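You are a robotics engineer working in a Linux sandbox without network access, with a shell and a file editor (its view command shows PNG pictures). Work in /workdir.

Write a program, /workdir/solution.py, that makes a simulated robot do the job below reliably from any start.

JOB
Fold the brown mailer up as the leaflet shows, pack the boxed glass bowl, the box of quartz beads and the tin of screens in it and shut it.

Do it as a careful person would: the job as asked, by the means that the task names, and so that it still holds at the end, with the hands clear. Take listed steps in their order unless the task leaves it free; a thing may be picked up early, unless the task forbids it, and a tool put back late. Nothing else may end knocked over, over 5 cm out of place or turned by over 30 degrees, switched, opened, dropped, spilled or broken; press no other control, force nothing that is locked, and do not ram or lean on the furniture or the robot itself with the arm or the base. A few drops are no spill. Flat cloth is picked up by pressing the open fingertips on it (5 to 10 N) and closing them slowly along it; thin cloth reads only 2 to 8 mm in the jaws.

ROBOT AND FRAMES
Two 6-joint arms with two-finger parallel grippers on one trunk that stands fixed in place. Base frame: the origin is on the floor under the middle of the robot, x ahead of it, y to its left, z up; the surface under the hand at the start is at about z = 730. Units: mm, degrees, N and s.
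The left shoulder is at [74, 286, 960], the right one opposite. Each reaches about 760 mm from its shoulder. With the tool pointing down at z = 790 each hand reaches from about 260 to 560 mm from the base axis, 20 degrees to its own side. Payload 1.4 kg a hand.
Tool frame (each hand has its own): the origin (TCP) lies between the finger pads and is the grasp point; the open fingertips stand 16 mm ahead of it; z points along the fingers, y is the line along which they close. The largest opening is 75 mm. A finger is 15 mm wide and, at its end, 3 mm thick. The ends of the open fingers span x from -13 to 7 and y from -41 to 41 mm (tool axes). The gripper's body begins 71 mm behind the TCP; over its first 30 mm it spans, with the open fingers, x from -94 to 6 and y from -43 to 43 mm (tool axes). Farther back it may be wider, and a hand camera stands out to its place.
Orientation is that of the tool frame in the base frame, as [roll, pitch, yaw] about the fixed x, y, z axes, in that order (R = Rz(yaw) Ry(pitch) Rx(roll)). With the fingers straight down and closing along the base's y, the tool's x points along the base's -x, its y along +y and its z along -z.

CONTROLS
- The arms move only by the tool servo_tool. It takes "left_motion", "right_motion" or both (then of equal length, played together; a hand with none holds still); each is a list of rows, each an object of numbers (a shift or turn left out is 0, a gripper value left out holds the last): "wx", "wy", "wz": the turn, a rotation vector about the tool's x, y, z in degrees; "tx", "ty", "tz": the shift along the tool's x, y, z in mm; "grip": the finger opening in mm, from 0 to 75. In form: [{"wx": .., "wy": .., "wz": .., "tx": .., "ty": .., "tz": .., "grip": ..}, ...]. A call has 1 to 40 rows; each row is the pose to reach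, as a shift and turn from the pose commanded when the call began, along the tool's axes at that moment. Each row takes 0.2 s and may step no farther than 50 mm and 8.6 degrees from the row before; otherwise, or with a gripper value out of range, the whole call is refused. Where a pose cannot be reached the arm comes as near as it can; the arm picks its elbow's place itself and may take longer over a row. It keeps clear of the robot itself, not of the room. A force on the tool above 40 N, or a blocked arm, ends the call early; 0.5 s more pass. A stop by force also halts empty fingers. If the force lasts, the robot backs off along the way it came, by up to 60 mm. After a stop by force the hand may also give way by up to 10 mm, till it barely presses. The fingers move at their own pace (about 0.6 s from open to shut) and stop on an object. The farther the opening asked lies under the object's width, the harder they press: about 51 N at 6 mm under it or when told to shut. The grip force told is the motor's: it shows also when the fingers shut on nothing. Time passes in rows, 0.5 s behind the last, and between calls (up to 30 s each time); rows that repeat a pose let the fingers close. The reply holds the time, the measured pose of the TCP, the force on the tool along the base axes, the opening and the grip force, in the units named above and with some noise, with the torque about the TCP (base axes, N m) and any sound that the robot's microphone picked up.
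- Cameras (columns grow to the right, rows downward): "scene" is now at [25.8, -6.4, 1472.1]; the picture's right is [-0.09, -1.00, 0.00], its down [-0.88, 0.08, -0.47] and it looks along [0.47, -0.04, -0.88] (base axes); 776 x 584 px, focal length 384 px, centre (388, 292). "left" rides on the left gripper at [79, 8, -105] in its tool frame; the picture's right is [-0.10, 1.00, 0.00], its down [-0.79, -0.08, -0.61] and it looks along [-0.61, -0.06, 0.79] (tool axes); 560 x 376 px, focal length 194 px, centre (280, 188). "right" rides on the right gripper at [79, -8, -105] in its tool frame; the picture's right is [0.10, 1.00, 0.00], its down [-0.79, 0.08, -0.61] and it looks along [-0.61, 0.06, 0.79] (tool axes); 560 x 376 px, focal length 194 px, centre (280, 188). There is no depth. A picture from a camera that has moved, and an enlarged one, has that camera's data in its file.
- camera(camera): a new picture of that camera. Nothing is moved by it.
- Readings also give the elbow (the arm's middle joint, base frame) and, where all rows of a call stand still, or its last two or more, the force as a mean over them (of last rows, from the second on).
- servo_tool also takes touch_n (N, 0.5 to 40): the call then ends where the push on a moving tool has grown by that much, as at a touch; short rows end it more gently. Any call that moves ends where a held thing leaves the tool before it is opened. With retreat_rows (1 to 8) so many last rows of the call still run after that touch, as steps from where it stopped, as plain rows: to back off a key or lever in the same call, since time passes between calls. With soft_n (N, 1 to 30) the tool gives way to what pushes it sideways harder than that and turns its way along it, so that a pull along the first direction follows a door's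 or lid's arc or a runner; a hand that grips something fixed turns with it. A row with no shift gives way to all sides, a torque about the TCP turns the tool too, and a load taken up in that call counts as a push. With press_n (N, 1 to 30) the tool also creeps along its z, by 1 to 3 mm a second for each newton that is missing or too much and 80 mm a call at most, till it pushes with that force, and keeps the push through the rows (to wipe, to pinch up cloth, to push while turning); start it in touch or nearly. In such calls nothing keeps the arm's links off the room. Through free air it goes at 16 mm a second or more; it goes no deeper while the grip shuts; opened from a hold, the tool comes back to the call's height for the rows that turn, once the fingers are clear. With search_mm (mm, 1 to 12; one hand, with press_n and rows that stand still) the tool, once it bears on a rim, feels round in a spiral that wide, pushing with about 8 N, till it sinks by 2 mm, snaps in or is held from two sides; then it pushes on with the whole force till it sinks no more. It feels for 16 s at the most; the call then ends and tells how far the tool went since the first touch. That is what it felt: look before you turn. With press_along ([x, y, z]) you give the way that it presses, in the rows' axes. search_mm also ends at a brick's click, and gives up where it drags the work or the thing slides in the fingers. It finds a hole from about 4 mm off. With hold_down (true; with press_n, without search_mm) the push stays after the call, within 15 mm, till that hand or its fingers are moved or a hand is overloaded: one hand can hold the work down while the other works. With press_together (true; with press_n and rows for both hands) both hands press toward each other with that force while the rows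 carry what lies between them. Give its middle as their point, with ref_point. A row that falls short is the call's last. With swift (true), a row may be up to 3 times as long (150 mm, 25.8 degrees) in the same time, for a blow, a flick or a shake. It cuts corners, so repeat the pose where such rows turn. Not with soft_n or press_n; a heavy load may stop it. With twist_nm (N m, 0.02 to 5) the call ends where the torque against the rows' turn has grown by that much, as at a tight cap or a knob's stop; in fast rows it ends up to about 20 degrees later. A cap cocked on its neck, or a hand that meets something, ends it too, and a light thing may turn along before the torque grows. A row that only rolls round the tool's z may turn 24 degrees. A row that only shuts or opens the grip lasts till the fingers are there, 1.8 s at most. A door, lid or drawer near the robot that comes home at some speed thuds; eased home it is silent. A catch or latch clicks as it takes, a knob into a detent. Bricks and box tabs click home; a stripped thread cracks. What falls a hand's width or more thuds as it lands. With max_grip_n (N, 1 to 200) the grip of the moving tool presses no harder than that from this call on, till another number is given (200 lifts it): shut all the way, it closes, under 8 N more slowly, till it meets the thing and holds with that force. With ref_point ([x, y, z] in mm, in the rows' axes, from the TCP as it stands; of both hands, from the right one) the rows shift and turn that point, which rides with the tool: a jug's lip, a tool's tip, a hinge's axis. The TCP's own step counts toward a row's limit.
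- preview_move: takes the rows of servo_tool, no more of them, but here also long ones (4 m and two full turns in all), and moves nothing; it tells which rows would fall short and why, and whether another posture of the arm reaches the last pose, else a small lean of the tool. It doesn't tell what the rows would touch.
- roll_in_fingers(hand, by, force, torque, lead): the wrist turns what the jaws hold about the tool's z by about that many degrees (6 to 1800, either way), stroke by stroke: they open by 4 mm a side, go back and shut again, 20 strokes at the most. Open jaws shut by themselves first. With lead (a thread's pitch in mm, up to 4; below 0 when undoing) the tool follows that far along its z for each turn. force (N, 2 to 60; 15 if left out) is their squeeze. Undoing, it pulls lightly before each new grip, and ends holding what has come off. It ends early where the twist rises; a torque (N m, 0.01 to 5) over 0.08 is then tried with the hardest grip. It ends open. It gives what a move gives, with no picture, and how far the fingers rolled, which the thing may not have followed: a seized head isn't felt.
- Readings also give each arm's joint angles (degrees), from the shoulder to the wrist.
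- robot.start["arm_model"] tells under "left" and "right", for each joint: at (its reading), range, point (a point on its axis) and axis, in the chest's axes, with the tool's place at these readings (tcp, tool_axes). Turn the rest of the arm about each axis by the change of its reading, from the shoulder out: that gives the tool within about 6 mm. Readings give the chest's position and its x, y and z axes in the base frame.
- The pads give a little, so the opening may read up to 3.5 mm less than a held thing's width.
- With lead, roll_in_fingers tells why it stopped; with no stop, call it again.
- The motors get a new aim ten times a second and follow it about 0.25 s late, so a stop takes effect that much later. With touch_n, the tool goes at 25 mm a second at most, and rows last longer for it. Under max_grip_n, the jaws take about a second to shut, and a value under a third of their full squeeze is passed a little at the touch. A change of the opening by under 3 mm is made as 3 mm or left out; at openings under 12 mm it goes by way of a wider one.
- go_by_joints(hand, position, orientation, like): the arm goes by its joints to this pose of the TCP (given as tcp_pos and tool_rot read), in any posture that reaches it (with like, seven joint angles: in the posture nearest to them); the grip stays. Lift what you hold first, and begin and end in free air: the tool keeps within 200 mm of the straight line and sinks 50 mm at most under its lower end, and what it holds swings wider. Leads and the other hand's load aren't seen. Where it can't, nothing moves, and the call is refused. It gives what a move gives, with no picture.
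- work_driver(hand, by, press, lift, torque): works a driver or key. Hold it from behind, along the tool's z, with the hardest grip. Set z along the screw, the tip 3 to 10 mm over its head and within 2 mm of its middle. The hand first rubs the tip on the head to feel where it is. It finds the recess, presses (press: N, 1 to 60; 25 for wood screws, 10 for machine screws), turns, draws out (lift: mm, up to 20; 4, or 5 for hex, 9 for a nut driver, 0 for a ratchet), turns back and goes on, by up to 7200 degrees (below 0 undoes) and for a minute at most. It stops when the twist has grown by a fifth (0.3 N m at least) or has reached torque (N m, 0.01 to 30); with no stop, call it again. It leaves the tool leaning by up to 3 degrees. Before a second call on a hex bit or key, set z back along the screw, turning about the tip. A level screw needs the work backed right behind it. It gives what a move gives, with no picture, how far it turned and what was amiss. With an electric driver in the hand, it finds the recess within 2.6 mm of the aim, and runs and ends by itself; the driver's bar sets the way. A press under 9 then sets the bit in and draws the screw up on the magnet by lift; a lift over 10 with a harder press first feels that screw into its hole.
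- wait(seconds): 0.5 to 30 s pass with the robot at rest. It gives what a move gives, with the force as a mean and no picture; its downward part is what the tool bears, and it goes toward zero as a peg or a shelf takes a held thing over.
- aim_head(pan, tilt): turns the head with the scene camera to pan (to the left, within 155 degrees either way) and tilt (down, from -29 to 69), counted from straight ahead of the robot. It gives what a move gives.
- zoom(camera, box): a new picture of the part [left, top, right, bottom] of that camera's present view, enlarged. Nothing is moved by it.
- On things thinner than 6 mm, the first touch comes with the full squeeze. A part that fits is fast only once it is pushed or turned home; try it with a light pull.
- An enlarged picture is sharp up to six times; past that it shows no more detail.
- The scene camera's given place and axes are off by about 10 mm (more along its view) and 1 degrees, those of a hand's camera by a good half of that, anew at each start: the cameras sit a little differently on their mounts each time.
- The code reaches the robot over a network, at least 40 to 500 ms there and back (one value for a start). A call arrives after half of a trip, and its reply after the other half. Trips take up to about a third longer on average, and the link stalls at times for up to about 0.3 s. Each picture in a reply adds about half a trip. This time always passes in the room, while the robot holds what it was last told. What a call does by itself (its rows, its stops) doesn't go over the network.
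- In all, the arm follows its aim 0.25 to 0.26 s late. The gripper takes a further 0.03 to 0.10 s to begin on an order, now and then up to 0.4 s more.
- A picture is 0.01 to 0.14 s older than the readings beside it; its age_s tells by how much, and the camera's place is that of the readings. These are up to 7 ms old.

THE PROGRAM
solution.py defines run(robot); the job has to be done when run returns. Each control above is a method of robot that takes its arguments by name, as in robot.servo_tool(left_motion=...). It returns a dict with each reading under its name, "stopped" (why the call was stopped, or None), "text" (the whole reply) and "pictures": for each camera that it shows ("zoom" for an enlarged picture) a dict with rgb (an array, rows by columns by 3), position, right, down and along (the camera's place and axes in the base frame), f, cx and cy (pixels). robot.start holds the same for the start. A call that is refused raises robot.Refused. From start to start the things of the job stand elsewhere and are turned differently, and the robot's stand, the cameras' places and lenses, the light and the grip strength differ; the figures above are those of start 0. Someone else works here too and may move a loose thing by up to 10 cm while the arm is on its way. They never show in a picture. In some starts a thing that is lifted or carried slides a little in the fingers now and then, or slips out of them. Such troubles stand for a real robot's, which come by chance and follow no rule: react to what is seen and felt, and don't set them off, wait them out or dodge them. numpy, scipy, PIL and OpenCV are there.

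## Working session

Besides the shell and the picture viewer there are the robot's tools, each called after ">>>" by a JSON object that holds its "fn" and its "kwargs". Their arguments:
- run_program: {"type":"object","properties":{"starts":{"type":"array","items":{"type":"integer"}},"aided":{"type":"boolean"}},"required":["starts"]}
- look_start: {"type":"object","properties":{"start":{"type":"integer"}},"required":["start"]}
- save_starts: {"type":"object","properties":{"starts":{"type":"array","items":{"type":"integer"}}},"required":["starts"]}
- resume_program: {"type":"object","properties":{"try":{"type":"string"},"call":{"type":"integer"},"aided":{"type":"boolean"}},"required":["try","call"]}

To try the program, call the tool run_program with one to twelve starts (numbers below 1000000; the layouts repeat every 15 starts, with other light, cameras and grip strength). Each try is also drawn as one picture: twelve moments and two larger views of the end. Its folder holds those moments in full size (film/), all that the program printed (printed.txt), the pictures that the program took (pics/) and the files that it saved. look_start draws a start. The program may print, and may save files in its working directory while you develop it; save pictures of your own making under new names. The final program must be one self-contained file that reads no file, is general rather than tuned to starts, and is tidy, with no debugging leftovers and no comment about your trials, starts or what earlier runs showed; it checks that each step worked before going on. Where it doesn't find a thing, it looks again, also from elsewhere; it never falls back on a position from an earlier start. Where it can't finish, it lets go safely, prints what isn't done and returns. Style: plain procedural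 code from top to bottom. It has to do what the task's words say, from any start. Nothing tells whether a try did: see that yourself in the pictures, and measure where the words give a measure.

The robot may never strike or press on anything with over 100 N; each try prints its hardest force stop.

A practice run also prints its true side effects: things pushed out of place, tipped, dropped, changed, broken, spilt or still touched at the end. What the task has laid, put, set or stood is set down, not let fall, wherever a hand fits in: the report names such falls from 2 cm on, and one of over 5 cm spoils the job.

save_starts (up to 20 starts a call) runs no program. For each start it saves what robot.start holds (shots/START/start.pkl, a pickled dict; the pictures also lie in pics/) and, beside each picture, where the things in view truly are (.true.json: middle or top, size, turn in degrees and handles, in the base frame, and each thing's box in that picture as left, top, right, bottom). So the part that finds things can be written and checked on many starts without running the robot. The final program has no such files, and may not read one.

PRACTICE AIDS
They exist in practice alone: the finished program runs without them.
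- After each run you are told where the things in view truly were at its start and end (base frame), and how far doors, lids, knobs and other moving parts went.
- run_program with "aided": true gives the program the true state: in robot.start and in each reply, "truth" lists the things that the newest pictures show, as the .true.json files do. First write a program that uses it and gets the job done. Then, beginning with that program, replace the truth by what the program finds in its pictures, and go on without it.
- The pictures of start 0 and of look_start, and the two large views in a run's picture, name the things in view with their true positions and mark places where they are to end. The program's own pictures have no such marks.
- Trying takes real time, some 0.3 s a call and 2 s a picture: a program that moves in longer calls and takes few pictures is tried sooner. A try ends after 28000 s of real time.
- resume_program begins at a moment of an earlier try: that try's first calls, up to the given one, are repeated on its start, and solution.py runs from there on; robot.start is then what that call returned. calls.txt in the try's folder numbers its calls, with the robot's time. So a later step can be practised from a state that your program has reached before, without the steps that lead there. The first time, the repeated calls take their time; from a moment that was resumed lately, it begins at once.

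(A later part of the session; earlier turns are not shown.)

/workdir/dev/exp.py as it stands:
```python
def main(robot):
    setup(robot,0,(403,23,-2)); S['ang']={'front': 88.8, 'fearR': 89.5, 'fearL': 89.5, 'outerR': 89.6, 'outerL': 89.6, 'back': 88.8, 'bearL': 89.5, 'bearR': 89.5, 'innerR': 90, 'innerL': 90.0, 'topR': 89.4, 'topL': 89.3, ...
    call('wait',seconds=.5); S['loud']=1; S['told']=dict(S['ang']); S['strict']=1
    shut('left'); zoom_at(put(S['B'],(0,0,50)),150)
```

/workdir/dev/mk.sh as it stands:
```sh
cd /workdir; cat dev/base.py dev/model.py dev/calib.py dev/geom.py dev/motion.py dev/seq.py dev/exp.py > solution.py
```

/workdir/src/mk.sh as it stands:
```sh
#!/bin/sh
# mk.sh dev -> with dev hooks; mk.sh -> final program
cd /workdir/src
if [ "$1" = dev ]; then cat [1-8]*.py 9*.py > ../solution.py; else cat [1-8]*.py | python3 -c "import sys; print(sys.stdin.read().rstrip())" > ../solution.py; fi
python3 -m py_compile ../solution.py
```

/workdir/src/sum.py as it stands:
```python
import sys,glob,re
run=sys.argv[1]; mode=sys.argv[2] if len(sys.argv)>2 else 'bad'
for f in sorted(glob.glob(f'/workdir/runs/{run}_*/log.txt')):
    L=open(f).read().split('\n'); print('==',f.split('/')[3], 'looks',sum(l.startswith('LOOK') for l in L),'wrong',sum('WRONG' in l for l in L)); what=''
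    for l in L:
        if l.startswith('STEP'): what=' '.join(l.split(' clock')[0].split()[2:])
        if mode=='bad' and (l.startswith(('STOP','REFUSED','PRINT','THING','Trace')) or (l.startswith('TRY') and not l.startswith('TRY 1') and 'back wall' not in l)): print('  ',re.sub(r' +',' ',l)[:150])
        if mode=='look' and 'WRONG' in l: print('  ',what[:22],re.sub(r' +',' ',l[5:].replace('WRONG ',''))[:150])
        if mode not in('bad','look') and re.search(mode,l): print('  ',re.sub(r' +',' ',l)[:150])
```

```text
truly, parts that move: brown mailer front wall turns from 90 (shut) to 0 (open) degrees: 0 at the start, 0 to 147.2 on the way, 89.2 at the end; brown mailer left front ear turns from 90 (shut) to 0 (open) degrees: -0 at the start, -28.6 to 147.1 on the way, 89.5 at the end; brown mailer left outer wall turns from 90 (shut) to 0 (open) degrees: 0 at the start, 0 to 89.9 on the way, 89.6 at the end; brown mailer right front ear turns from 90 (shut) to 0 (open) degrees: -0 at the start, -28.6 to 151.1 on the way, 89.5 at the end; brown mailer back wall turns from 90 (shut) to 0 (open) degrees: -0 at the start, -0 to 132 on the way, 91.2 at the end; brown mailer left wall top turns from 90 (shut) to 0 (open) degrees: 0 at the start, 0 to 98.7 on the way, 89.5 at the end; brown mailer right outer wall turns from 90 (shut) to 0 (open) degrees: 0 at the start, -0.2 to 90.3 on the way, 89.6 at the end; brown mailer left back ear turns from 90 (shut) to 0 (open) degrees: 0 at the start, 0 to 141.4 on the way, 89.6 at the end
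slide the blank within reach x2 | The mailer is folded, packed and shut.

start 62: the program ran to its end; ended at 1256 s after 478 calls; force stops 0; side effects: none; picture: runs/099_start62/film.png
truly, at the start (base frame, mm): brown mailer middle [490.0, 275.0, 731.0], turned -74.0 degrees; boxed glass bowl middle [506.0, -167.0, 742.0], turned 54.0 degrees; brown mailer inside top [493.0, 276.0, 733.0], turned -74.0 degrees; box of quartz beads middle [413.0, -119.0, 739.0], turned -29.0 degrees; tin of screens middle [433.0, 16.0, 739.0], turned 64.0 degrees; brown mailer front wall middle [400.0, 249.0, 731.0], turned to 0.0 degrees (shut 90.0, open 0.0); brown mailer left front ear middle [368.0, 367.0, 731.0], turned to -0.0 degrees (shut 90.0, open 0.0); brown mailer right front ear middle [435.0, 132.0, 731.0], turned to -0.0 degrees (shut 90.0, open 0.0); brown mailer left outer wall middle [454.0, 400.0, 731.0], turned to 0.0 degrees (shut 90.0, open 0.0); brown mailer left wall top middle [444.0, 433.0, 731.0], turned to 0.0 degrees (shut 90.0, open 0.0); brown mailer right outer wall middle [526.0, 150.0, 731.0], turned to 0.0 degrees (shut 90.0, open 0.0); brown mailer left inner wall middle [434.0, 466.0, 731.0], turned to 0.0 degrees (shut 90.0, open 0.0); brown mailer right wall top middle [535.0, 117.0, 731.0], turned to 0.0 degrees (shut 90.0, open 0.0); brown mailer back wall middle [579.0, 301.0, 731.0], turned to -0.0 degrees (shut 90.0, open 0.0); brown mailer right inner wall middle [545.0, 84.0, 731.0], turned to 0.0 degrees (shut 90.0, open 0.0); brown mailer left back ear middle [544.0, 418.0, 731.0], turned to 0.0 degrees (shut 90.0, open 0.0)
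truly, at the end (base frame, mm): brown mailer middle [402.0, 9.0, 731.0], turned -88.0 degrees; brown mailer right wall top middle [406.0, -86.0, 795.0], turned to 86.1 degrees (shut 90.0, open 0.0); brown mailer left wall top middle [399.0, 104.0, 795.0], turned to 89.3 degrees (shut 90.0, open 0.0); brown mailer left outer wall middle [399.0, 107.0, 763.0], turned to 89.6 degrees (shut 90.0, open 0.0); brown mailer right outer wall middle [406.0, -90.0, 763.0], turned to 89.6 degrees (shut 90.0, open 0.0); brown mailer right front ear middle [371.0, -87.0, 762.0], turned to 89.5 degrees (shut 90.0, open 0.0); brown mailer right lid wing middle [406.0, -78.0, 769.0], turned to 89.1 degrees (shut 90.0, open 0.0); brown mailer left front ear middle [364.0, 103.0, 762.0], turned to 89.5 degrees (shut 90.0, open 0.0); brown mailer right inner wall middle [406.0, -82.0, 764.0], turned to 93.2 degrees (shut 90.0, open 0.0); brown mailer left inner wall middle [399.0, 100.0, 764.0], turned to 90.0 degrees (shut 90.0, open 0.0); brown mailer left lid wing middle [399.0, 95.0, 769.0], turned to 92.6 degrees (shut 90.0, open 0.0); brown mailer lid middle [403.0, 9.0, 792.0], turned to 91.0 degrees (shut 90.0, open 0.0); brown mailer front wall middle [340.0, 7.0, 763.0], turned to 89.2 degrees (shut 90.0, open 0.0); brown mailer tuck flap middle [343.0, 7.0, 762.0], turned to 88.6 degrees (shut 90.0, open 0.0); brown mailer back wall middle [463.0, 11.0, 763.0], turned to 91.2 degrees (shut 90.0, open 0.0); mailer leaflet middle [691.0, -168.0, 863.0], turned -87.0 degrees
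truly, parts that move: brown mailer front wall turns from 90 (shut) to 0 (open) degrees: 0 at the start, 0 to 150.2 on the way, 89.2 at the end; brown mailer left front ear turns from 90 (shut) to 0 (open) degrees: -0 at the start, -41.7 to 150.1 on the way, 89.5 at the end; brown mailer right front ear turns from 90 (shut) to 0 (open) degrees: -0 at the start, -41.7 to 145.3 on the way, 89.5 at the end; brown mailer left outer wall turns from 90 (shut) to 0 (open) degrees: 0 at the start, 0 to 90.4 on the way, 89.6 at the end; brown mailer left wall top turns from 90 (shut) to 0 (open) degrees: 0 at the start, -1.5 to 99.4 on the way, 89.3 at the end; brown mailer right outer wall turns from 90 (shut) to 0 (open) degrees: 0 at the start, 0 to 90.4 on the way, 89.6 at the end; brown mailer left inner wall turns from 90 (shut) to 0 (open) degrees: 0 at the start, -1.4 to 108 on the way, 90 at the end; brown mailer right wall top turns from 90 (shut) to 0 (open) degrees: 0 at the start, -0.3 to 99.3 on the way, 86.1 at the end
The mailer is folded, packed and shut.

start 63: the program ran to its end; ended at 1396 s after 543 calls; force stops 1, the hardest at 40 N; side effects: none; picture: runs/099_start63/film.png
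truly, at the start (base frame, mm): brown mailer middle [480.0, 261.0, 731.0], turned -92.0 degrees; boxed glass bowl middle [568.0, -59.0, 742.0], turned 50.0 degrees; brown mailer inside top [484.0, 261.0, 733.0], turned -92.0 degrees; box of quartz beads middle [457.0, -166.0, 739.0], turned 57.0 degrees; tin of screens middle [415.0, -41.0, 739.0], turned 77.0 degrees; brown mailer front wall middle [388.0, 264.0, 731.0], turned to 0.0 degrees (shut 90.0, open 0.0); brown mailer right front ear middle [385.0, 142.0, 731.0], turned to -0.0 degrees (shut 90.0, open 0.0); brown mailer left front ear middle [393.0, 386.0, 731.0], turned to -0.0 degrees (shut 90.0, open 0.0); brown mailer right inner wall middle [474.0, 62.0, 731.0], turned to 0.0 degrees (shut 90.0, open 0.0); brown mailer right wall top middle [475.0, 96.0, 731.0], turned to 0.0 degrees (shut 90.0, open 0.0); brown mailer right outer wall middle [476.0, 131.0, 731.0], turned to 0.0 degrees (shut 90.0, open 0.0); brown mailer left outer wall middle [485.0, 391.0, 731.0], turned to 0.0 degrees (shut 90.0, open 0.0); brown mailer left wall top middle [486.0, 426.0, 731.0], turned to 0.0 degrees (shut 90.0, open 0.0); brown mailer back wall middle [573.0, 258.0, 731.0], turned to -0.0 degrees (shut 90.0, open 0.0); brown mailer left inner wall middle [487.0, 460.0, 731.0], turned to 0.0 degrees (shut 90.0, open 0.0); brown mailer right back ear middle [568.0, 136.0, 731.0], turned to 0.0 degrees (shut 90.0, open 0.0)
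truly, at the end (base frame, mm): brown mailer middle [413.0, 9.0, 731.0], turned -89.0 degrees; brown mailer right wall top middle [415.0, -86.0, 795.0], turned to 86.1 degrees (shut 90.0, open 0.0); brown mailer left wall top middle [412.0, 105.0, 795.0], turned to 89.5 degrees (shut 90.0, open 0.0); brown mailer left outer wall middle [412.0, 108.0, 763.0], turned to 89.6 degrees (shut 90.0, open 0.0); brown mailer right outer wall middle [415.0, -89.0, 763.0], turned to 89.6 degrees (shut 90.0, open 0.0); brown mailer right front ear middle [381.0, -86.0, 762.0], turned to 89.5 degrees (shut 90.0, open 0.0); brown mailer left front ear middle [377.0, 104.0, 762.0], turned to 89.5 degrees (shut 90.0, open 0.0); brown mailer right inner wall middle [415.0, -82.0, 764.0], turned to 93.3 degrees (shut 90.0, open 0.0); brown mailer left lid wing middle [412.0, 96.0, 769.0], turned to 90.7 degrees (shut 90.0, open 0.0); brown mailer left inner wall middle [412.0, 101.0, 764.0], turned to 89.8 degrees (shut 90.0, open 0.0); brown mailer right lid wing middle [415.0, -77.0, 769.0], turned to 91.1 degrees (shut 90.0, open 0.0); brown mailer lid middle [414.0, 9.0, 792.0], turned to 91.0 degrees (shut 90.0, open 0.0); brown mailer front wall middle [352.0, 8.0, 763.0], turned to 89.2 degrees (shut 90.0, open 0.0); brown mailer tuck flap middle [355.0, 8.0, 762.0], turned to 88.6 degrees (shut 90.0, open 0.0); brown mailer back wall middle [474.0, 11.0, 763.0], turned to 91.2 degrees (shut 90.0, open 0.0); mailer leaflet middle [767.0, -126.0, 863.0], turned -88.0 degrees
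truly, parts that move: brown mailer front wall turns from 90 (shut) to 0 (open) degrees: 0 at the start, 0 to 146 on the way, 89.2 at the end; brown mailer right front ear turns from 90 (shut) to 0 (open) degrees: -0 at the start, -26.7 to 160.6 on the way, 89.5 at the end; brown mailer left front ear turns from 90 (shut) to 0 (open) degrees: -0 at the start, -26.7 to 149.4 on the way, 89.5 at the end; brown mailer right inner wall turns from 90 (shut) to 0 (open) degrees: 0 at the start, -1 to 112.6 on the way, 93.3 at the end; brown mailer right wall top turns from 90 (shut) to 0 (open) degrees: 0 at the start, -1.1 to 98.7 on the way, 86.1 at the end; brown mailer right outer wall turns from 90 (shut) to 0 (open) degrees: 0 at the start, -0.2 to 90.3 on the way, 89.6 at the end; brown mailer left outer wall turns from 90 (shut) to 0 (open) degrees: 0 at the start, 0 to 90.3 on the way, 89.6 at the end; brown mailer left wall top turns from 90 (shut) to 0 (open) degrees: 0 at the start, -0.4 to 99.3 on the way, 89.5 at the end
raise the back wall x2 | The mailer is folded, packed and shut.

start 64: the program ran to its end; ended at 1282 s after 511 calls; force stops 0; side effects: none; picture: runs/099_start64/film.png
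truly, at the start (base frame, mm): brown mailer middle [440.0, 262.0, 731.0], turned -30.0 degrees; boxed glass bowl middle [525.0, -84.0, 742.0], turned 131.0 degrees; brown mailer inside top [442.0, 265.0, 733.0], turned -30.0 degrees; box of quartz beads middle [339.0, 0.0, 739.0], turned 45.0 degrees; tin of screens middle [424.0, -84.0, 739.0], turned -62.0 degrees; brown mailer front wall middle [393.0, 182.0, 731.0], turned to 0.0 degrees (shut 90.0, open 0.0); brown mailer left outer wall middle [327.0, 327.0, 731.0], turned to 0.0 degrees (shut 90.0, open 0.0); brown mailer left front ear middle [288.0, 244.0, 731.0], turned to -0.0 degrees (shut 90.0, open 0.0); brown mailer back wall middle [486.0, 342.0, 731.0], turned to 0.0 degrees (shut 90.0, open 0.0); brown mailer left wall top middle [297.0, 345.0, 731.0], turned to 0.0 degrees (shut 90.0, open 0.0); brown mailer left back ear middle [380.0, 403.0, 731.0], turned to 0.0 degrees (shut 90.0, open 0.0); brown mailer left inner wall middle [267.0, 362.0, 731.0], turned to 0.0 degrees (shut 90.0, open 0.0); brown mailer right outer wall middle [552.0, 196.0, 731.0], turned to 0.0 degrees (shut 90.0, open 0.0); brown mailer right front ear middle [499.0, 121.0, 731.0], turned to -0.0 degrees (shut 90.0, open 0.0); brown mailer right back ear middle [591.0, 280.0, 731.0], turned to 0.0 degrees (shut 90.0, open 0.0); brown mailer right wall top middle [582.0, 179.0, 731.0], turned to 0.0 degrees (shut 90.0, open 0.0)
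truly, at the end (base frame, mm): brown mailer middle [404.0, 13.0, 731.0], turned -88.0 degrees; brown mailer left wall top middle [400.0, 108.0, 794.0], turned to 91.6 degrees (shut 90.0, open 0.0); brown mailer right wall top middle [409.0, -82.0, 795.0], turned to 86.5 degrees (shut 90.0, open 0.0); brown mailer left outer wall middle [400.0, 111.0, 763.0], turned to 89.6 degrees (shut 90.0, open 0.0); brown mailer right outer wall middle [409.0, -86.0, 763.0], turned to 89.6 degrees (shut 90.0, open 0.0); brown mailer right front ear middle [374.0, -84.0, 762.0], turned to 89.5 degrees (shut 90.0, open 0.0); brown mailer left lid wing middle [401.0, 99.0, 769.0], turned to 91.1 degrees (shut 90.0, open 0.0); brown mailer left inner wall middle [400.0, 104.0, 763.0], turned to 87.7 degrees (shut 90.0, open 0.0); brown mailer left front ear middle [366.0, 106.0, 762.0], turned to 89.5 degrees (shut 90.0, open 0.0); brown mailer right inner wall middle [408.0, -79.0, 764.0], turned to 92.8 degrees (shut 90.0, open 0.0); brown mailer right lid wing middle [408.0, -74.0, 769.0], turned to 91.2 degrees (shut 90.0, open 0.0); brown mailer lid middle [405.0, 13.0, 792.0], turned to 91.0 degrees (shut 90.0, open 0.0); brown mailer front wall middle [342.0, 10.0, 763.0], turned to 89.2 degrees (shut 90.0, open 0.0); brown mailer tuck flap middle [346.0, 10.0, 762.0], turned to 88.6 degrees (shut 90.0, open 0.0); brown mailer back wall middle [465.0, 15.0, 763.0], turned to 91.2 degrees (shut 90.0, open 0.0); mailer leaflet middle [686.0, -127.0, 863.0], turned -89.0 degrees
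truly, parts that move: brown mailer front wall turns from 90 (shut) to 0 (open) degrees: 0 at the start, 0 to 147.4 on the way, 89.2 at the end; brown mailer left outer wall turns from 90 (shut) to 0 (open) degrees: 0 at the start, 0 to 90.3 on the way, 89.6 at the end; brown mailer left front ear turns from 90 (shut) to 0 (open) degrees: -0 at the start, -29.8 to 147.1 on the way, 89.5 at the end; brown mailer back wall turns from 90 (shut) to 0 (open) degrees: 0 at the start, 0 to 132.5 on the way, 91.2 at the end; brown mailer left wall top turns from 90 (shut) to 0 (open) degrees: 0 at the start, -0.1 to 99.5 on the way, 91.6 at the end; brown mailer left back ear turns from 90 (shut) to 0 (open) degrees: 0 at the start, 0 to 139.7 on the way, 89.6 at the end; brown mailer left inner wall turns from 90 (shut) to 0 (open) degrees: 0 at the start, -0.1 to 107.5 on the way, 87.7 at the end; brown mailer right outer wall turns from 90 (shut) to 0 (open) degrees: 0 at the start, 0 to 90.4 on the way, 89.6 at the end
raise the back wall x2 | The mailer is folded, packed and shut.

start 66: the program ran to its end; ended at 1173 s after 453 calls; force stops 0; side effects: none; picture: runs/099_start66/film.png
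truly, at the start (base frame, mm): brown mailer middle [290.0, 96.0, 731.0], turned -85.0 degrees; boxed glass bowl middle [367.0, -238.0, 742.0], turned 98.0 degrees; brown mailer inside top [294.0, 97.0, 733.0], turned -85.0 degrees; box of quartz beads middle [383.0, -344.0, 739.0], turned -94.0 degrees; tin of screens middle [445.0, -144.0, 739.0], turned 178.0 degrees; brown mailer right outer wall middle [303.0, -33.0, 731.0], turned to 0.0 degrees (shut 90.0, open 0.0); brown mailer front wall middle [198.0, 88.0, 731.0], turned to 0.0 degrees (shut 90.0, open 0.0); brown mailer right front ear middle [211.0, -34.0, 731.0], turned to -0.0 degrees (shut 90.0, open 0.0); brown mailer right wall top middle [306.0, -68.0, 731.0], turned to 0.0 degrees (shut 90.0, open 0.0); brown mailer back wall middle [383.0, 105.0, 731.0], turned to -0.0 degrees (shut 90.0, open 0.0); brown mailer right back ear middle [393.0, -17.0, 731.0], turned to 0.0 degrees (shut 90.0, open 0.0); brown mailer right inner wall middle [309.0, -102.0, 731.0], turned to 0.0 degrees (shut 90.0, open 0.0); brown mailer left outer wall middle [278.0, 226.0, 731.0], turned to 0.0 degrees (shut 90.0, open 0.0); brown mailer left front ear middle [187.0, 209.0, 731.0], turned to -0.0 degrees (shut 90.0, open 0.0); brown mailer left back ear middle [370.0, 227.0, 731.0], turned to 0.0 degrees (shut 90.0, open 0.0); brown mailer lid middle [474.0, 114.0, 731.0], turned to -0.0 degrees (shut 90.0, open 0.0)
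truly, at the end (base frame, mm): brown mailer middle [397.0, 16.0, 731.0], turned -87.0 degrees; brown mailer left wall top middle [392.0, 111.0, 795.0], turned to 89.5 degrees (shut 90.0, open 0.0); brown mailer right wall top middle [402.0, -80.0, 795.0], turned to 86.4 degrees (shut 90.0, open 0.0); brown mailer left outer wall middle [392.0, 114.0, 763.0], turned to 89.6 degrees (shut 90.0, open 0.0); brown mailer right outer wall middle [402.0, -83.0, 763.0], turned to 89.6 degrees (shut 90.0, open 0.0); brown mailer left front ear middle [358.0, 109.0, 762.0], turned to 89.5 degrees (shut 90.0, open 0.0); brown mailer right front ear middle [367.0, -81.0, 762.0], turned to 89.5 degrees (shut 90.0, open 0.0); brown mailer left lid wing middle [393.0, 102.0, 769.0], turned to 90.1 degrees (shut 90.0, open 0.0); brown mailer left inner wall middle [393.0, 107.0, 764.0], turned to 89.9 degrees (shut 90.0, open 0.0); brown mailer right inner wall middle [401.0, -76.0, 764.0], turned to 92.9 degrees (shut 90.0, open 0.0); brown mailer right lid wing middle [401.0, -71.0, 769.0], turned to 90.6 degrees (shut 90.0, open 0.0); brown mailer lid middle [397.0, 16.0, 792.0], turned to 91.0 degrees (shut 90.0, open 0.0); mailer leaflet middle [649.0, -285.0, 863.0], turned -90.0 degrees; brown mailer front wall middle [335.0, 13.0, 763.0], turned to 89.2 degrees (shut 90.0, open 0.0); brown mailer tuck flap middle [338.0, 13.0, 762.0], turned to 88.6 degrees (shut 90.0, open 0.0); brown mailer back wall middle [458.0, 18.0, 763.0], turned to 91.2 degrees (shut 90.0, open 0.0)
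truly, parts that move: brown mailer right outer wall turns from 90 (shut) to 0 (open) degrees: 0 at the start, 0 to 90.3 on the way, 89.6 at the end; brown mailer front wall turns from 90 (shut) to 0 (open) degrees: 0 at the start, 0 to 148.2 on the way, 89.2 at the end; brown mailer right front ear turns from 90 (shut) to 0 (open) degrees: -0 at the start, -33.5 to 148.7 on the way, 89.5 at the end; brown mailer right wall top turns from 90 (shut) to 0 (open) degrees: 0 at the start, -0.1 to 99 on the way, 86.4 at the end; brown mailer back wall turns from 90 (shut) to 0 (open) degrees: -0 at the start, -0 to 132.1 on the way, 91.2 at the end; brown mailer right back ear turns from 90 (shut) to 0 (open) degrees: 0 at the start, 0 to 144 on the way, 89.5 at the end; brown mailer right inner wall turns from 90 (shut) to 0 (open) degrees: 0 at the start, -0.1 to 110.5 on the way, 92.9 at the end; brown mailer left outer wall turns from 90 (shut) to 0 (open) degrees: 0 at the start, 0 to 90.2 on the way, 89.6 at the end
The mailer is folded, packed and shut.

start 70: the program ran to its end; ended at 1276 s after 465 calls; force stops 0; side effects: none; picture: runs/099_start70/film.png
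truly, at the start (base frame, mm): brown mailer middle [417.0, 142.0, 731.0], turned -74.0 degrees; boxed glass bowl middle [483.0, -265.0, 742.0], turned 2.0 degrees; brown mailer inside top [421.0, 143.0, 733.0], turned -74.0 degrees; box of quartz beads middle [467.0, -162.0, 739.0], turned -78.0 degrees; tin of screens middle [392.0, -131.0, 739.0], turned 7.0 degrees; brown mailer front wall middle [328.0, 117.0, 731.0], turned to 0.0 degrees (shut 90.0, open 0.0); brown mailer left front ear middle [296.0, 235.0, 731.0], turned to -0.0 degrees (shut 90.0, open 0.0); brown mailer left outer wall middle [382.0, 267.0, 731.0], turned to 0.0 degrees (shut 90.0, open 0.0); brown mailer back wall middle [507.0, 168.0, 731.0], turned to -0.0 degrees (shut 90.0, open 0.0); brown mailer right inner wall middle [471.0, -49.0, 731.0], turned to 0.0 degrees (shut 90.0, open 0.0); brown mailer right front ear middle [362.0, 0.0, 731.0], turned to -0.0 degrees (shut 90.0, open 0.0); brown mailer left wall top middle [372.0, 301.0, 731.0], turned to 0.0 degrees (shut 90.0, open 0.0); brown mailer right outer wall middle [452.0, 17.0, 731.0], turned to 0.0 degrees (shut 90.0, open 0.0); brown mailer right wall top middle [462.0, -16.0, 731.0], turned to 0.0 degrees (shut 90.0, open 0.0); brown mailer left back ear middle [472.0, 285.0, 731.0], turned to 0.0 degrees (shut 90.0, open 0.0); brown mailer left inner wall middle [363.0, 334.0, 731.0], turned to 0.0 degrees (shut 90.0, open 0.0)
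truly, at the end (base frame, mm): brown mailer middle [408.0, 8.0, 731.0], turned -89.0 degrees; brown mailer right wall top middle [409.0, -87.0, 795.0], turned to 86.4 degrees (shut 90.0, open 0.0); brown mailer left wall top middle [406.0, 103.0, 795.0], turned to 88.9 degrees (shut 90.0, open 0.0); brown mailer right outer wall middle [410.0, -90.0, 763.0], turned to 89.6 degrees (shut 90.0, open 0.0); brown mailer left outer wall middle [406.0, 107.0, 763.0], turned to 89.6 degrees (shut 90.0, open 0.0); brown mailer right front ear middle [375.0, -88.0, 762.0], turned to 89.5 degrees (shut 90.0, open 0.0); brown mailer right inner wall middle [409.0, -83.0, 764.0], turned to 92.9 degrees (shut 90.0, open 0.0); brown mailer right lid wing middle [410.0, -78.0, 769.0], turned to 91.1 degrees (shut 90.0, open 0.0); brown mailer left front ear middle [372.0, 103.0, 762.0], turned to 89.5 degrees (shut 90.0, open 0.0); brown mailer left inner wall middle [406.0, 99.0, 764.0], turned to 90.4 degrees (shut 90.0, open 0.0); brown mailer left lid wing middle [407.0, 95.0, 769.0], turned to 91.1 degrees (shut 90.0, open 0.0); brown mailer lid middle [408.0, 8.0, 792.0], turned to 91.0 degrees (shut 90.0, open 0.0); brown mailer front wall middle [346.0, 7.0, 763.0], turned to 89.2 degrees (shut 90.0, open 0.0); brown mailer tuck flap middle [349.0, 7.0, 762.0], turned to 88.6 degrees (shut 90.0, open 0.0); brown mailer back wall middle [469.0, 9.0, 763.0], turned to 91.2 degrees (shut 90.0, open 0.0); mailer leaflet middle [724.0, -231.0, 863.0], turned -92.0 degrees
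truly, parts that move: brown mailer front wall turns from 90 (shut) to 0 (open) degrees: 0 at the start, 0 to 147.4 on the way, 89.2 at the end; brown mailer left front ear turns from 90 (shut) to 0 (open) degrees: -0 at the start, -29.6 to 149.6 on the way, 89.5 at the end; brown mailer left outer wall turns from 90 (shut) to 0 (open) degrees: 0 at the start, 0 to 90.3 on the way, 89.6 at the end; brown mailer back wall turns from 90 (shut) to 0 (open) degrees: -0 at the start, -0 to 131.3 on the way, 91.2 at the end; brown mailer right inner wall turns from 90 (shut) to 0 (open) degrees: 0 at the start, -1.1 to 106.2 on the way, 92.9 at the end; brown mailer right front ear turns from 90 (shut) to 0 (open) degrees: -0 at the start, -29.6 to 154.7 on the way, 89.5 at the end; brown mailer left wall top turns from 90 (shut) to 0 (open) degrees: 0 at the start, -0.5 to 99.1 on the way, 88.9 at the end; brown mailer right outer wall turns from 90 (shut) to 0 (open) degrees: 0 at the start, 0 to 90.3 on the way, 89.6 at the end
The mailer is folded, packed and shut.

start 71: the program ran to its end; ended at 1154 s after 463 calls; force stops 0; side effects: none; picture: runs/099_start71/film.png
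truly, at the start (base frame, mm): brown mailer middle [453.0, 122.0, 731.0], turned -122.0 degrees; boxed glass bowl middle [306.0, -224.0, 742.0], turned -108.0 degrees; brown mailer inside top [456.0, 120.0, 733.0], turned -122.0 degrees; box of quartz beads middle [450.0, -307.0, 739.0], turned 22.0 degrees; tin of screens middle [516.0, -161.0, 739.0], turned -150.0 degrees; brown mailer right front ear middle [309.0, 68.0, 731.0], turned to -0.0 degrees (shut 90.0, open 0.0); brown mailer right wall top middle [364.0, -17.0, 731.0], turned to 0.0 degrees (shut 90.0, open 0.0); brown mailer right outer wall middle [383.0, 13.0, 731.0], turned to 0.0 degrees (shut 90.0, open 0.0); brown mailer right inner wall middle [346.0, -46.0, 731.0], turned to 0.0 degrees (shut 90.0, open 0.0); brown mailer front wall middle [374.0, 172.0, 731.0], turned to 0.0 degrees (shut 90.0, open 0.0); brown mailer right back ear middle [464.0, -30.0, 731.0], turned to 0.0 degrees (shut 90.0, open 0.0); brown mailer right lid wing middle [550.0, -70.0, 731.0], turned to 0.0 degrees (shut 90.0, open 0.0); mailer leaflet middle [699.0, -335.0, 863.0], turned -90.0 degrees; brown mailer back wall middle [531.0, 72.0, 731.0], turned to -0.0 degrees (shut 90.0, open 0.0); brown mailer left front ear middle [441.0, 275.0, 731.0], turned to -0.0 degrees (shut 90.0, open 0.0); brown mailer left outer wall middle [522.0, 232.0, 731.0], turned to 0.0 degrees (shut 90.0, open 0.0)
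truly, at the end (base frame, mm): brown mailer middle [402.0, 13.0, 731.0], turned -88.0 degrees; brown mailer left wall top middle [399.0, 108.0, 794.0], turned to 92.4 degrees (shut 90.0, open 0.0); brown mailer right wall top middle [406.0, -82.0, 795.0], turned to 87.3 degrees (shut 90.0, open 0.0); brown mailer left outer wall middle [398.0, 111.0, 763.0], turned to 89.6 degrees (shut 90.0, open 0.0); brown mailer right outer wall middle [406.0, -85.0, 763.0], turned to 89.6 degrees (shut 90.0, open 0.0); brown mailer right front ear middle [372.0, -83.0, 762.0], turned to 89.5 degrees (shut 90.0, open 0.0); brown mailer left lid wing middle [399.0, 100.0, 769.0], turned to 90.9 degrees (shut 90.0, open 0.0); brown mailer left inner wall middle [399.0, 104.0, 763.0], turned to 86.9 degrees (shut 90.0, open 0.0); brown mailer left front ear middle [364.0, 107.0, 762.0], turned to 89.5 degrees (shut 90.0, open 0.0); brown mailer right inner wall middle [406.0, -78.0, 764.0], turned to 92.0 degrees (shut 90.0, open 0.0); brown mailer right lid wing middle [406.0, -73.0, 769.0], turned to 91.0 degrees (shut 90.0, open 0.0); brown mailer lid middle [403.0, 13.0, 792.0], turned to 91.2 degrees (shut 90.0, open 0.0); brown mailer front wall middle [341.0, 11.0, 763.0], turned to 89.3 degrees (shut 90.0, open 0.0); brown mailer tuck flap middle [344.0, 11.0, 762.0], turned to 88.4 degrees (shut 90.0, open 0.0); brown mailer back wall middle [463.0, 15.0, 763.0], turned to 91.0 degrees (shut 90.0, open 0.0); mailer leaflet middle [699.0, -335.0, 863.0], turned -90.0 degrees
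truly, parts that move: brown mailer right front ear turns from 90 (shut) to 0 (open) degrees: -0 at the start, -35.1 to 146.9 on the way, 89.5 at the end; brown mailer right wall top turns from 90 (shut) to 0 (open) degrees: 0 at the start, -0.1 to 99.1 on the way, 87.3 at the end; brown mailer right outer wall turns from 90 (shut) to 0 (open) degrees: 0 at the start, 0 to 90.3 on the way, 89.6 at the end; brown mailer right inner wall turns from 90 (shut) to 0 (open) degrees: 0 at the start, 0 to 108.1 on the way, 92 at the end; brown mailer front wall turns from 90 (shut) to 0 (open) degrees: 0 at the start, 0 to 148.6 on the way, 89.3 at the end; brown mailer right back ear turns from 90 (shut) to 0 (open) degrees: 0 at the start, 0 to 145.3 on the way, 89.5 at the end; brown mailer right lid wing turns from 90 (shut) to 0 (open) degrees: 0 at the start, 0 to 152.9 on the way, 91 at the end; brown mailer back wall turns from 90 (shut) to 0 (open) degrees: -0 at the start, -0 to 131.9 on the way, 91 at the end
The mailer is folded, packed and shut.

start 72: the program ran to its end; ended at 1245 s after 504 calls; force stops 0; side effects: none; picture: runs/099_start72/film.png
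truly, at the start (base frame, mm): brown mailer middle [398.0, 228.0, 731.0], turned -90.0 degrees; boxed glass bowl middle [428.0, -71.0, 742.0], turned 102.0 degrees; brown mailer inside top [402.0, 228.0, 733.0], turned -90.0 degrees; box of quartz beads middle [275.0, -102.0, 739.0], turned -177.0 degrees; tin of screens middle [429.0, -168.0, 739.0], turned -132.0 degrees; brown mailer front wall middle [305.0, 228.0, 731.0], turned to 0.0 degrees (shut 90.0, open 0.0); brown mailer right front ear middle [306.0, 106.0, 731.0], turned to -0.0 degrees (shut 90.0, open 0.0); brown mailer left front ear middle [307.0, 350.0, 731.0], turned to -0.0 degrees (shut 90.0, open 0.0); brown mailer right outer wall middle [398.0, 98.0, 731.0], turned to 0.0 degrees (shut 90.0, open 0.0); brown mailer left outer wall middle [398.0, 358.0, 731.0], turned to 0.0 degrees (shut 90.0, open 0.0); brown mailer back wall middle [491.0, 228.0, 731.0], turned to -0.0 degrees (shut 90.0, open 0.0); brown mailer right wall top middle [398.0, 63.0, 731.0], turned to 0.0 degrees (shut 90.0, open 0.0); brown mailer left wall top middle [398.0, 393.0, 731.0], turned to 0.0 degrees (shut 90.0, open 0.0); brown mailer right back ear middle [490.0, 105.0, 731.0], turned to 0.0 degrees (shut 90.0, open 0.0); brown mailer right inner wall middle [398.0, 29.0, 731.0], turned to 0.0 degrees (shut 90.0, open 0.0); brown mailer left back ear middle [490.0, 350.0, 731.0], turned to 0.0 degrees (shut 90.0, open 0.0)
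truly, at the end (base frame, mm): brown mailer middle [406.0, 15.0, 731.0], turned -87.0 degrees; brown mailer left wall top middle [400.0, 110.0, 795.0], turned to 88.5 degrees (shut 90.0, open 0.0); brown mailer right wall top middle [411.0, -81.0, 795.0], turned to 86.7 degrees (shut 90.0, open 0.0); brown mailer left outer wall middle [400.0, 113.0, 763.0], turned to 89.6 degrees (shut 90.0, open 0.0); brown mailer right outer wall middle [411.0, -84.0, 763.0], turned to 89.6 degrees (shut 90.0, open 0.0); brown mailer right front ear middle [377.0, -82.0, 762.0], turned to 89.5 degrees (shut 90.0, open 0.0); brown mailer left lid wing middle [401.0, 101.0, 769.0], turned to 90.9 degrees (shut 90.0, open 0.0); brown mailer left inner wall middle [400.0, 106.0, 764.0], turned to 90.8 degrees (shut 90.0, open 0.0); brown mailer left front ear middle [366.0, 108.0, 762.0], turned to 89.5 degrees (shut 90.0, open 0.0); brown mailer right inner wall middle [411.0, -77.0, 764.0], turned to 92.6 degrees (shut 90.0, open 0.0); brown mailer right lid wing middle [411.0, -72.0, 769.0], turned to 91.0 degrees (shut 90.0, open 0.0); mailer leaflet middle [639.0, -184.0, 863.0], turned -90.0 degrees; brown mailer lid middle [406.0, 15.0, 792.0], turned to 91.0 degrees (shut 90.0, open 0.0); brown mailer front wall middle [344.0, 11.0, 763.0], turned to 89.2 degrees (shut 90.0, open 0.0); brown mailer tuck flap middle [347.0, 11.0, 762.0], turned to 88.6 degrees (shut 90.0, open 0.0); brown mailer back wall middle [466.0, 18.0, 763.0], turned to 91.2 degrees (shut 90.0, open 0.0)
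truly, parts that move: brown mailer front wall turns from 90 (shut) to 0 (open) degrees: 0 at the start, 0 to 147.2 on the way, 89.2 at the end; brown mailer right front ear turns from 90 (shut) to 0 (open) degrees: -0 at the start, -28.6 to 151.6 on the way, 89.5 at the end; brown mailer left front ear turns from 90 (shut) to 0 (open) degrees: -0 at the start, -28.6 to 148.8 on the way, 89.5 at the end; brown mailer right outer wall turns from 90 (shut) to 0 (open) degrees: 0 at the start, 0 to 90.4 on the way, 89.6 at the end; brown mailer left outer wall turns from 90 (shut) to 0 (open) degrees: 0 at the start, 0 to 90.3 on the way, 89.6 at the end; brown mailer back wall turns from 90 (shut) to 0 (open) degrees: -0 at the start, -0 to 131.5 on the way, 91.2 at the end; brown mailer right wall top turns from 90 (shut) to 0 (open) degrees: 0 at the start, -0.2 to 99.1 on the way, 86.7 at the end; brown mailer left wall top turns from 90 (shut) to 0 (open) degrees: 0 at the start, -1.7 to 99.1 on the way, 88.5 at the end
The mailer is folded, packed and shut.

start 73: the program ran to its end; ended at 1077 s after 454 calls; force stops 0; side effects: none; picture: runs/099_start73/film.png
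truly, at the start (base frame, mm): brown mailer middle [365.0, 124.0, 731.0], turned -69.0 degrees; boxed glass bowl middle [283.0, -119.0, 742.0], turned -23.0 degrees; brown mailer inside top [369.0, 126.0, 733.0], turned -69.0 degrees; box of quartz beads middle [338.0, -326.0, 739.0], turned 47.0 degrees; tin of screens middle [439.0, -198.0, 739.0], turned -64.0 degrees; brown mailer front wall middle [278.0, 92.0, 731.0], turned to 0.0 degrees (shut 90.0, open 0.0); brown mailer right front ear middle [322.0, -23.0, 731.0], turned to -0.0 degrees (shut 90.0, open 0.0); brown mailer right outer wall middle [411.0, 2.0, 731.0], turned to 0.0 degrees (shut 90.0, open 0.0); brown mailer left front ear middle [236.0, 207.0, 731.0], turned to -0.0 degrees (shut 90.0, open 0.0); brown mailer left outer wall middle [320.0, 246.0, 731.0], turned to 0.0 degrees (shut 90.0, open 0.0); brown mailer back wall middle [452.0, 157.0, 731.0], turned to -0.0 degrees (shut 90.0, open 0.0); brown mailer right inner wall middle [435.0, -62.0, 731.0], turned to 0.0 degrees (shut 90.0, open 0.0); brown mailer right wall top middle [423.0, -30.0, 731.0], turned to 0.0 degrees (shut 90.0, open 0.0); brown mailer left wall top middle [307.0, 279.0, 731.0], turned to 0.0 degrees (shut 90.0, open 0.0); brown mailer right back ear middle [494.0, 42.0, 731.0], turned to 0.0 degrees (shut 90.0, open 0.0); brown mailer left back ear middle [408.0, 271.0, 731.0], turned to 0.0 degrees (shut 90.0, open 0.0)
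truly, at the end (base frame, mm): brown mailer middle [404.0, 20.0, 731.0], turned -86.0 degrees; brown mailer left wall top middle [398.0, 115.0, 795.0], turned to 88.9 degrees (shut 90.0, open 0.0); brown mailer right wall top middle [410.0, -75.0, 795.0], turned to 86.5 degrees (shut 90.0, open 0.0); brown mailer left outer wall middle [398.0, 118.0, 763.0], turned to 89.6 degrees (shut 90.0, open 0.0); brown mailer right outer wall middle [410.0, -78.0, 763.0], turned to 89.6 degrees (shut 90.0, open 0.0); brown mailer right front ear middle [375.0, -77.0, 762.0], turned to 89.5 degrees (shut 90.0, open 0.0); brown mailer left front ear middle [364.0, 113.0, 762.0], turned to 89.5 degrees (shut 90.0, open 0.0); brown mailer left lid wing middle [399.0, 107.0, 769.0], turned to 90.4 degrees (shut 90.0, open 0.0); brown mailer left inner wall middle [398.0, 111.0, 764.0], turned to 90.5 degrees (shut 90.0, open 0.0); brown mailer right inner wall middle [410.0, -71.0, 764.0], turned to 92.8 degrees (shut 90.0, open 0.0); brown mailer right lid wing middle [410.0, -66.0, 769.0], turned to 91.0 degrees (shut 90.0, open 0.0); brown mailer lid middle [404.0, 20.0, 792.0], turned to 91.0 degrees (shut 90.0, open 0.0); brown mailer front wall middle [342.0, 16.0, 763.0], turned to 89.2 degrees (shut 90.0, open 0.0); brown mailer tuck flap middle [345.0, 16.0, 762.0], turned to 88.6 degrees (shut 90.0, open 0.0); mailer leaflet middle [649.0, -285.0, 863.0], turned -90.0 degrees; brown mailer back wall middle [465.0, 24.0, 763.0], turned to 91.2 degrees (shut 90.0, open 0.0)
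truly, parts that move: brown mailer front wall turns from 90 (shut) to 0 (open) degrees: 0 at the start, 0 to 148.1 on the way, 89.2 at the end; brown mailer right front ear turns from 90 (shut) to 0 (open) degrees: -0 at the start, -33.1 to 146.4 on the way, 89.5 at the end; brown mailer right outer wall turns from 90 (shut) to 0 (open) degrees: 0 at the start, 0 to 90.3 on the way, 89.6 at the end; brown mailer left front ear turns from 90 (shut) to 0 (open) degrees: -0 at the start, -33.1 to 144.7 on the way, 89.5 at the end; brown mailer left outer wall turns from 90 (shut) to 0 (open) degrees: 0 at the start, 0 to 90.3 on the way, 89.6 at the end; brown mailer back wall turns from 90 (shut) to 0 (open) degrees: -0 at the start, -0 to 132.5 on the way, 91.2 at the end; brown mailer right inner wall turns from 90 (shut) to 0 (open) degrees: 0 at the start, 0 to 112.1 on the way, 92.8 at the end; brown mailer right wall top turns from 90 (shut) to 0 (open) degrees: 0 at the start, -0.1 to 98.8 on the way, 86.5 at the end
The mailer is folded, packed and shut.

start 74: the program ran to its end; ended at 1152 s after 445 calls; force stops 0; side effects: none; picture: runs/099_start74/film.png
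truly, at the start (base frame, mm): brown mailer middle [391.0, 125.0, 731.0], turned -61.0 degrees; boxed glass bowl middle [454.0, -334.0, 742.0], turned -8.0 degrees; brown mailer inside top [395.0, 127.0, 733.0], turned -61.0 degrees; box of quartz beads middle [314.0, -306.0, 739.0], turned -76.0 degrees; tin of screens middle [415.0, -196.0, 739.0], turned 163.0 degrees; brown mailer front wall middle [310.0, 80.0, 731.0], turned to 0.0 degrees (shut 90.0, open 0.0); brown mailer left front ear middle [251.0, 188.0, 731.0], turned to -0.0 degrees (shut 90.0, open 0.0); brown mailer right front ear middle [371.0, -26.0, 731.0], turned to -0.0 degrees (shut 90.0, open 0.0); brown mailer right inner wall middle [488.0, -48.0, 731.0], turned to 0.0 degrees (shut 90.0, open 0.0); brown mailer left outer wall middle [328.0, 239.0, 731.0], turned to 0.0 degrees (shut 90.0, open 0.0); brown mailer right wall top middle [472.0, -18.0, 731.0], turned to 0.0 degrees (shut 90.0, open 0.0); brown mailer right outer wall middle [455.0, 12.0, 731.0], turned to 0.0 degrees (shut 90.0, open 0.0); mailer leaflet middle [639.0, -242.0, 863.0], turned -98.0 degrees; brown mailer left wall top middle [311.0, 269.0, 731.0], turned to 0.0 degrees (shut 90.0, open 0.0); brown mailer back wall middle [473.0, 171.0, 731.0], turned to -0.0 degrees (shut 90.0, open 0.0); brown mailer left inner wall middle [294.0, 299.0, 731.0], turned to 0.0 degrees (shut 90.0, open 0.0)
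truly, at the end (base frame, mm): brown mailer middle [395.0, 19.0, 731.0], turned -87.0 degrees; brown mailer left wall top middle [390.0, 115.0, 795.0], turned to 89.3 degrees (shut 90.0, open 0.0); brown mailer right wall top middle [400.0, -76.0, 795.0], turned to 86.4 degrees (shut 90.0, open 0.0); brown mailer left outer wall middle [390.0, 118.0, 763.0], turned to 89.6 degrees (shut 90.0, open 0.0); brown mailer right outer wall middle [401.0, -79.0, 763.0], turned to 89.6 degrees (shut 90.0, open 0.0); brown mailer right front ear middle [366.0, -77.0, 762.0], turned to 89.5 degrees (shut 90.0, open 0.0); brown mailer left inner wall middle [391.0, 111.0, 764.0], turned to 90.0 degrees (shut 90.0, open 0.0); brown mailer left lid wing middle [391.0, 106.0, 769.0], turned to 91.1 degrees (shut 90.0, open 0.0); brown mailer right inner wall middle [400.0, -72.0, 764.0], turned to 92.9 degrees (shut 90.0, open 0.0); brown mailer right lid wing middle [400.0, -67.0, 769.0], turned to 91.2 degrees (shut 90.0, open 0.0); brown mailer lid middle [396.0, 19.0, 792.0], turned to 91.0 degrees (shut 90.0, open 0.0); mailer leaflet middle [639.0, -242.0, 863.0], turned -98.0 degrees; brown mailer front wall middle [334.0, 16.0, 763.0], turned to 89.2 degrees (shut 90.0, open 0.0); brown mailer tuck flap middle [337.0, 16.0, 762.0], turned to 88.6 degrees (shut 90.0, open 0.0); brown mailer back wall middle [456.0, 23.0, 763.0], turned to 91.2 degrees (shut 90.0, open 0.0)
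truly, parts that move: brown mailer front wall turns from 90 (shut) to 0 (open) degrees: 0 at the start, 0 to 141.2 on the way, 89.2 at the end; brown mailer left front ear turns from 90 (shut) to 0 (open) degrees: -0 at the start, -13.2 to 149.1 on the way, 89.5 at the end; brown mailer right front ear turns from 90 (shut) to 0 (open) degrees: -0 at the start, -13.2 to 149.1 on the way, 89.5 at the end; brown mailer right inner wall turns from 90 (shut) to 0 (open) degrees: 0 at the start, 0 to 111.7 on the way, 92.9 at the end; brown mailer left outer wall turns from 90 (shut) to 0 (open) degrees: 0 at the start, 0 to 90.1 on the way, 89.6 at the end; brown mailer right wall top turns from 90 (shut) to 0 (open) degrees: 0 at the start, 0 to 98.8 on the way, 86.4 at the end; brown mailer right outer wall turns from 90 (shut) to 0 (open) degrees: 0 at the start, 0 to 90.3 on the way, 89.6 at the end; brown mailer left wall top turns from 90 (shut) to 0 (open) degrees: 0 at the start, -0.6 to 99.1 on the way, 89.3 at the end
The mailer is folded, packed and shut.
```

```bash
cd /workdir
python3 src/sum.py 099 bad | cut -c1-170; for s in 48 60 63; do echo "== $s"; grep -B4 -A4 '^STOP' runs/099_start$s/log.txt | sed 's/  */ /g' | cut -c1-150; done
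```

```text
== 099_start48 looks 27 wrong 1
   STOP 112 slide_blank:1328<get_ready:1908 stopped in row 16 (left hand): the force on the tool passed its limit 
   PRINT 112 While trying to slide the blank within reach: the arm was stopped: stopped in row 16 (left hand): the force on the tool passed its limit at 
   TRY 2 slide the blank within reach
   THING MOVED 369 370 tin of screens [ 388. -262. 739. 135. 0.] [ 441. -211. 739. 132. 0.] pick_up:1678<pack:1736<pack_items:1959
   PRINT 372 While trying to pack the tin of screens: the right hand missed the tin of screens
   TRY 2 pack the tin of screens
   PRINT 503 The mailer is folded, packed and shut.
== 099_start60 looks 24 wrong 0
   STOP 78 slide_blank:1328<get_ready:1908 stopped in row 20 (left hand): the force on the tool passed its limit 
   PRINT 78 While trying to slide the blank within reach: the arm was stopped: stopped in row 20 (left hand): the force on the tool passed its limit at 4
   TRY 2 slide the blank within reach
   PRINT 451 The mailer is folded, packed and shut.
== 099_start61 looks 26 wrong 0
   TRY 2 slide the blank within reach
   PRINT 478 The mailer is folded, packed and shut.
== 099_start62 looks 25 wrong 1
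   PRINT 478 The mailer is folded, packed and shut.
== 099_start63 looks 30 wrong 1
   STOP 115 slide_blank:1328<get_ready:1908 stopped in row 19 (left hand): the force on the tool passed its limit 
   PRINT 115 While trying to slide the blank within reach: the arm was stopped: stopped in row 19 (left hand): the force on the tool passed its limit at 
   TRY 2 slide the blank within reach
   TRY 3 slide the blank within reach
   TRY 4 slide the blank within reach
   PRINT 205 While trying to raise the back wall: the finger slipped off the lid
   THING MOVED 425 426 tin of screens [ 389. -262. 739. 135. 0.] [ 392. -260. 739. 135. 0.] pick_up:1682<pack:1736<pack_items:1959
   PRINT 543 The mailer is folded, packed and shut.
== 099_start64 looks 28 wrong 1
   TRY 2 slide the blank within reach
   TRY 3 slide the blank within reach
   PRINT 193 While trying to raise the back wall: the finger slipped off the lid
   PRINT 511 The mailer is folded, packed and shut.
== 099_start66 looks 23 wrong 1
   THING MOVED 58 59 tin of screens [ 445. -144. 739. 178. 0.] [ 493. -200. 739. 167. 0.] hover_over:1662<pick_up:1675<get_ready:1904
   THING MOVED 59 60 tin of screens [ 493. -200. 739. 167. 0.] [ 497. -205. 739. 167. 0.] wait:374<hand_view:674<hover_over:1663
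   PRINT 453 The mailer is folded, packed and shut.
== 099_start70 looks 23 wrong 2
   THING MOVED 57 58 tin of screens [ 392. -131. 739. 7. 0.] [ 422. -193. 739. 6. 0.] hover_over:1662<pick_up:1675<get_ready:1904
   THING MOVED 58 59 tin of screens [ 422. -193. 739. 6. 0.] [ 431. -211. 739. 7. 0.] wait:374<hand_view:674<hover_over:1663
   PRINT 465 The mailer is folded, packed and shut.
== 099_start71 looks 24 wrong 3
   PRINT 463 The mailer is folded, packed and shut.
== 099_start72 looks 25 wrong 2
   PRINT 504 The mailer is folded, packed and shut.
== 099_start73 looks 23 wrong 2
   PRINT 454 The mailer is folded, packed and shut.
== 099_start74 looks 22 wrong 2
   PRINT 445 The mailer is folded, packed and shut.
== 48
STEP 108 slide the blank within reach clock 200 real 405 cpu 18 [486.4 263.8 -1.7]
TRY 1 slide the blank within reach
111 slide_blank:1323 l [20 0 3] e [-1 -1 -1] F [ 2 -1 16] w74.5/0 
 ! 112 stopped in row 16 (left hand): the force on the tool passed its limit at 40 N (the readings are from after the
STOP 112 slide_blank:1328<get_ready:1908 stopped in row 16 (left hand): the force on the tool passed its limit 
PRINT 112 While trying to slide the blank within reach: the arm was stopped: stopped in row 16 (left hand): the force on the tool passed its limit at 
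113 let_go:1864 l [-14 -36 59] e [-5 0 -5] F [ 0 1 -2] w74.7/0 box[460 239 -3] 
LOOK 5 119 ok e [ 0.2 -0.2 -0.4] 1s 
TRY 2 slide the blank within reach
== 60
STEP 74 slide the blank within reach clock 126 real 261 cpu 15 [442.6 66.1 6.6]
TRY 1 slide the blank within reach
77 slide_blank:1323 l [-20 50 3] e [ 0 5 -1] F [-2 4 17] w74.8/0 
 ! 78 stopped in row 20 (left hand): the force on the tool passed its limit at 40 N (the readings are from after the
STOP 78 slide_blank:1328<get_ready:1908 stopped in row 20 (left hand): the force on the tool passed its limit 
PRINT 78 While trying to slide the blank within reach: the arm was stopped: stopped in row 20 (left hand): the force on the tool passed its limit at 4
79 let_go:1864 l [-51 96 59] e [-5 4 -4] F [-1 1 -2] w75.0/0 box[420 89 8] 
LOOK 3 84 ok e [0. 0. 0.7] 0s 
TRY 2 slide the blank within reach
== 63
STEP 111 slide the blank within reach clock 216 real 451 cpu 20 [485.6 265.4 -1.7]
TRY 1 slide the blank within reach
114 slide_blank:1323 l [20 0 3] e [-2 -1 -1] F [-6 0 17] w74.5/0 
 ! 115 stopped in row 19 (left hand): the force on the tool passed its limit at 40 N (the readings are from after the
STOP 115 slide_blank:1328<get_ready:1908 stopped in row 19 (left hand): the force on the tool passed its limit 
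PRINT 115 While trying to slide the blank within reach: the arm was stopped: stopped in row 19 (left hand): the force on the tool passed its limit at 
116 let_go:1864 l [-33 -52 59] e [-4 0 -5] F [-1 0 -2] w75.1/0 box[443 228 -4] 
LOOK 5 122 ok e [-0. 0.2 -0.4] 1s 
TRY 2 slide the blank within reach
```

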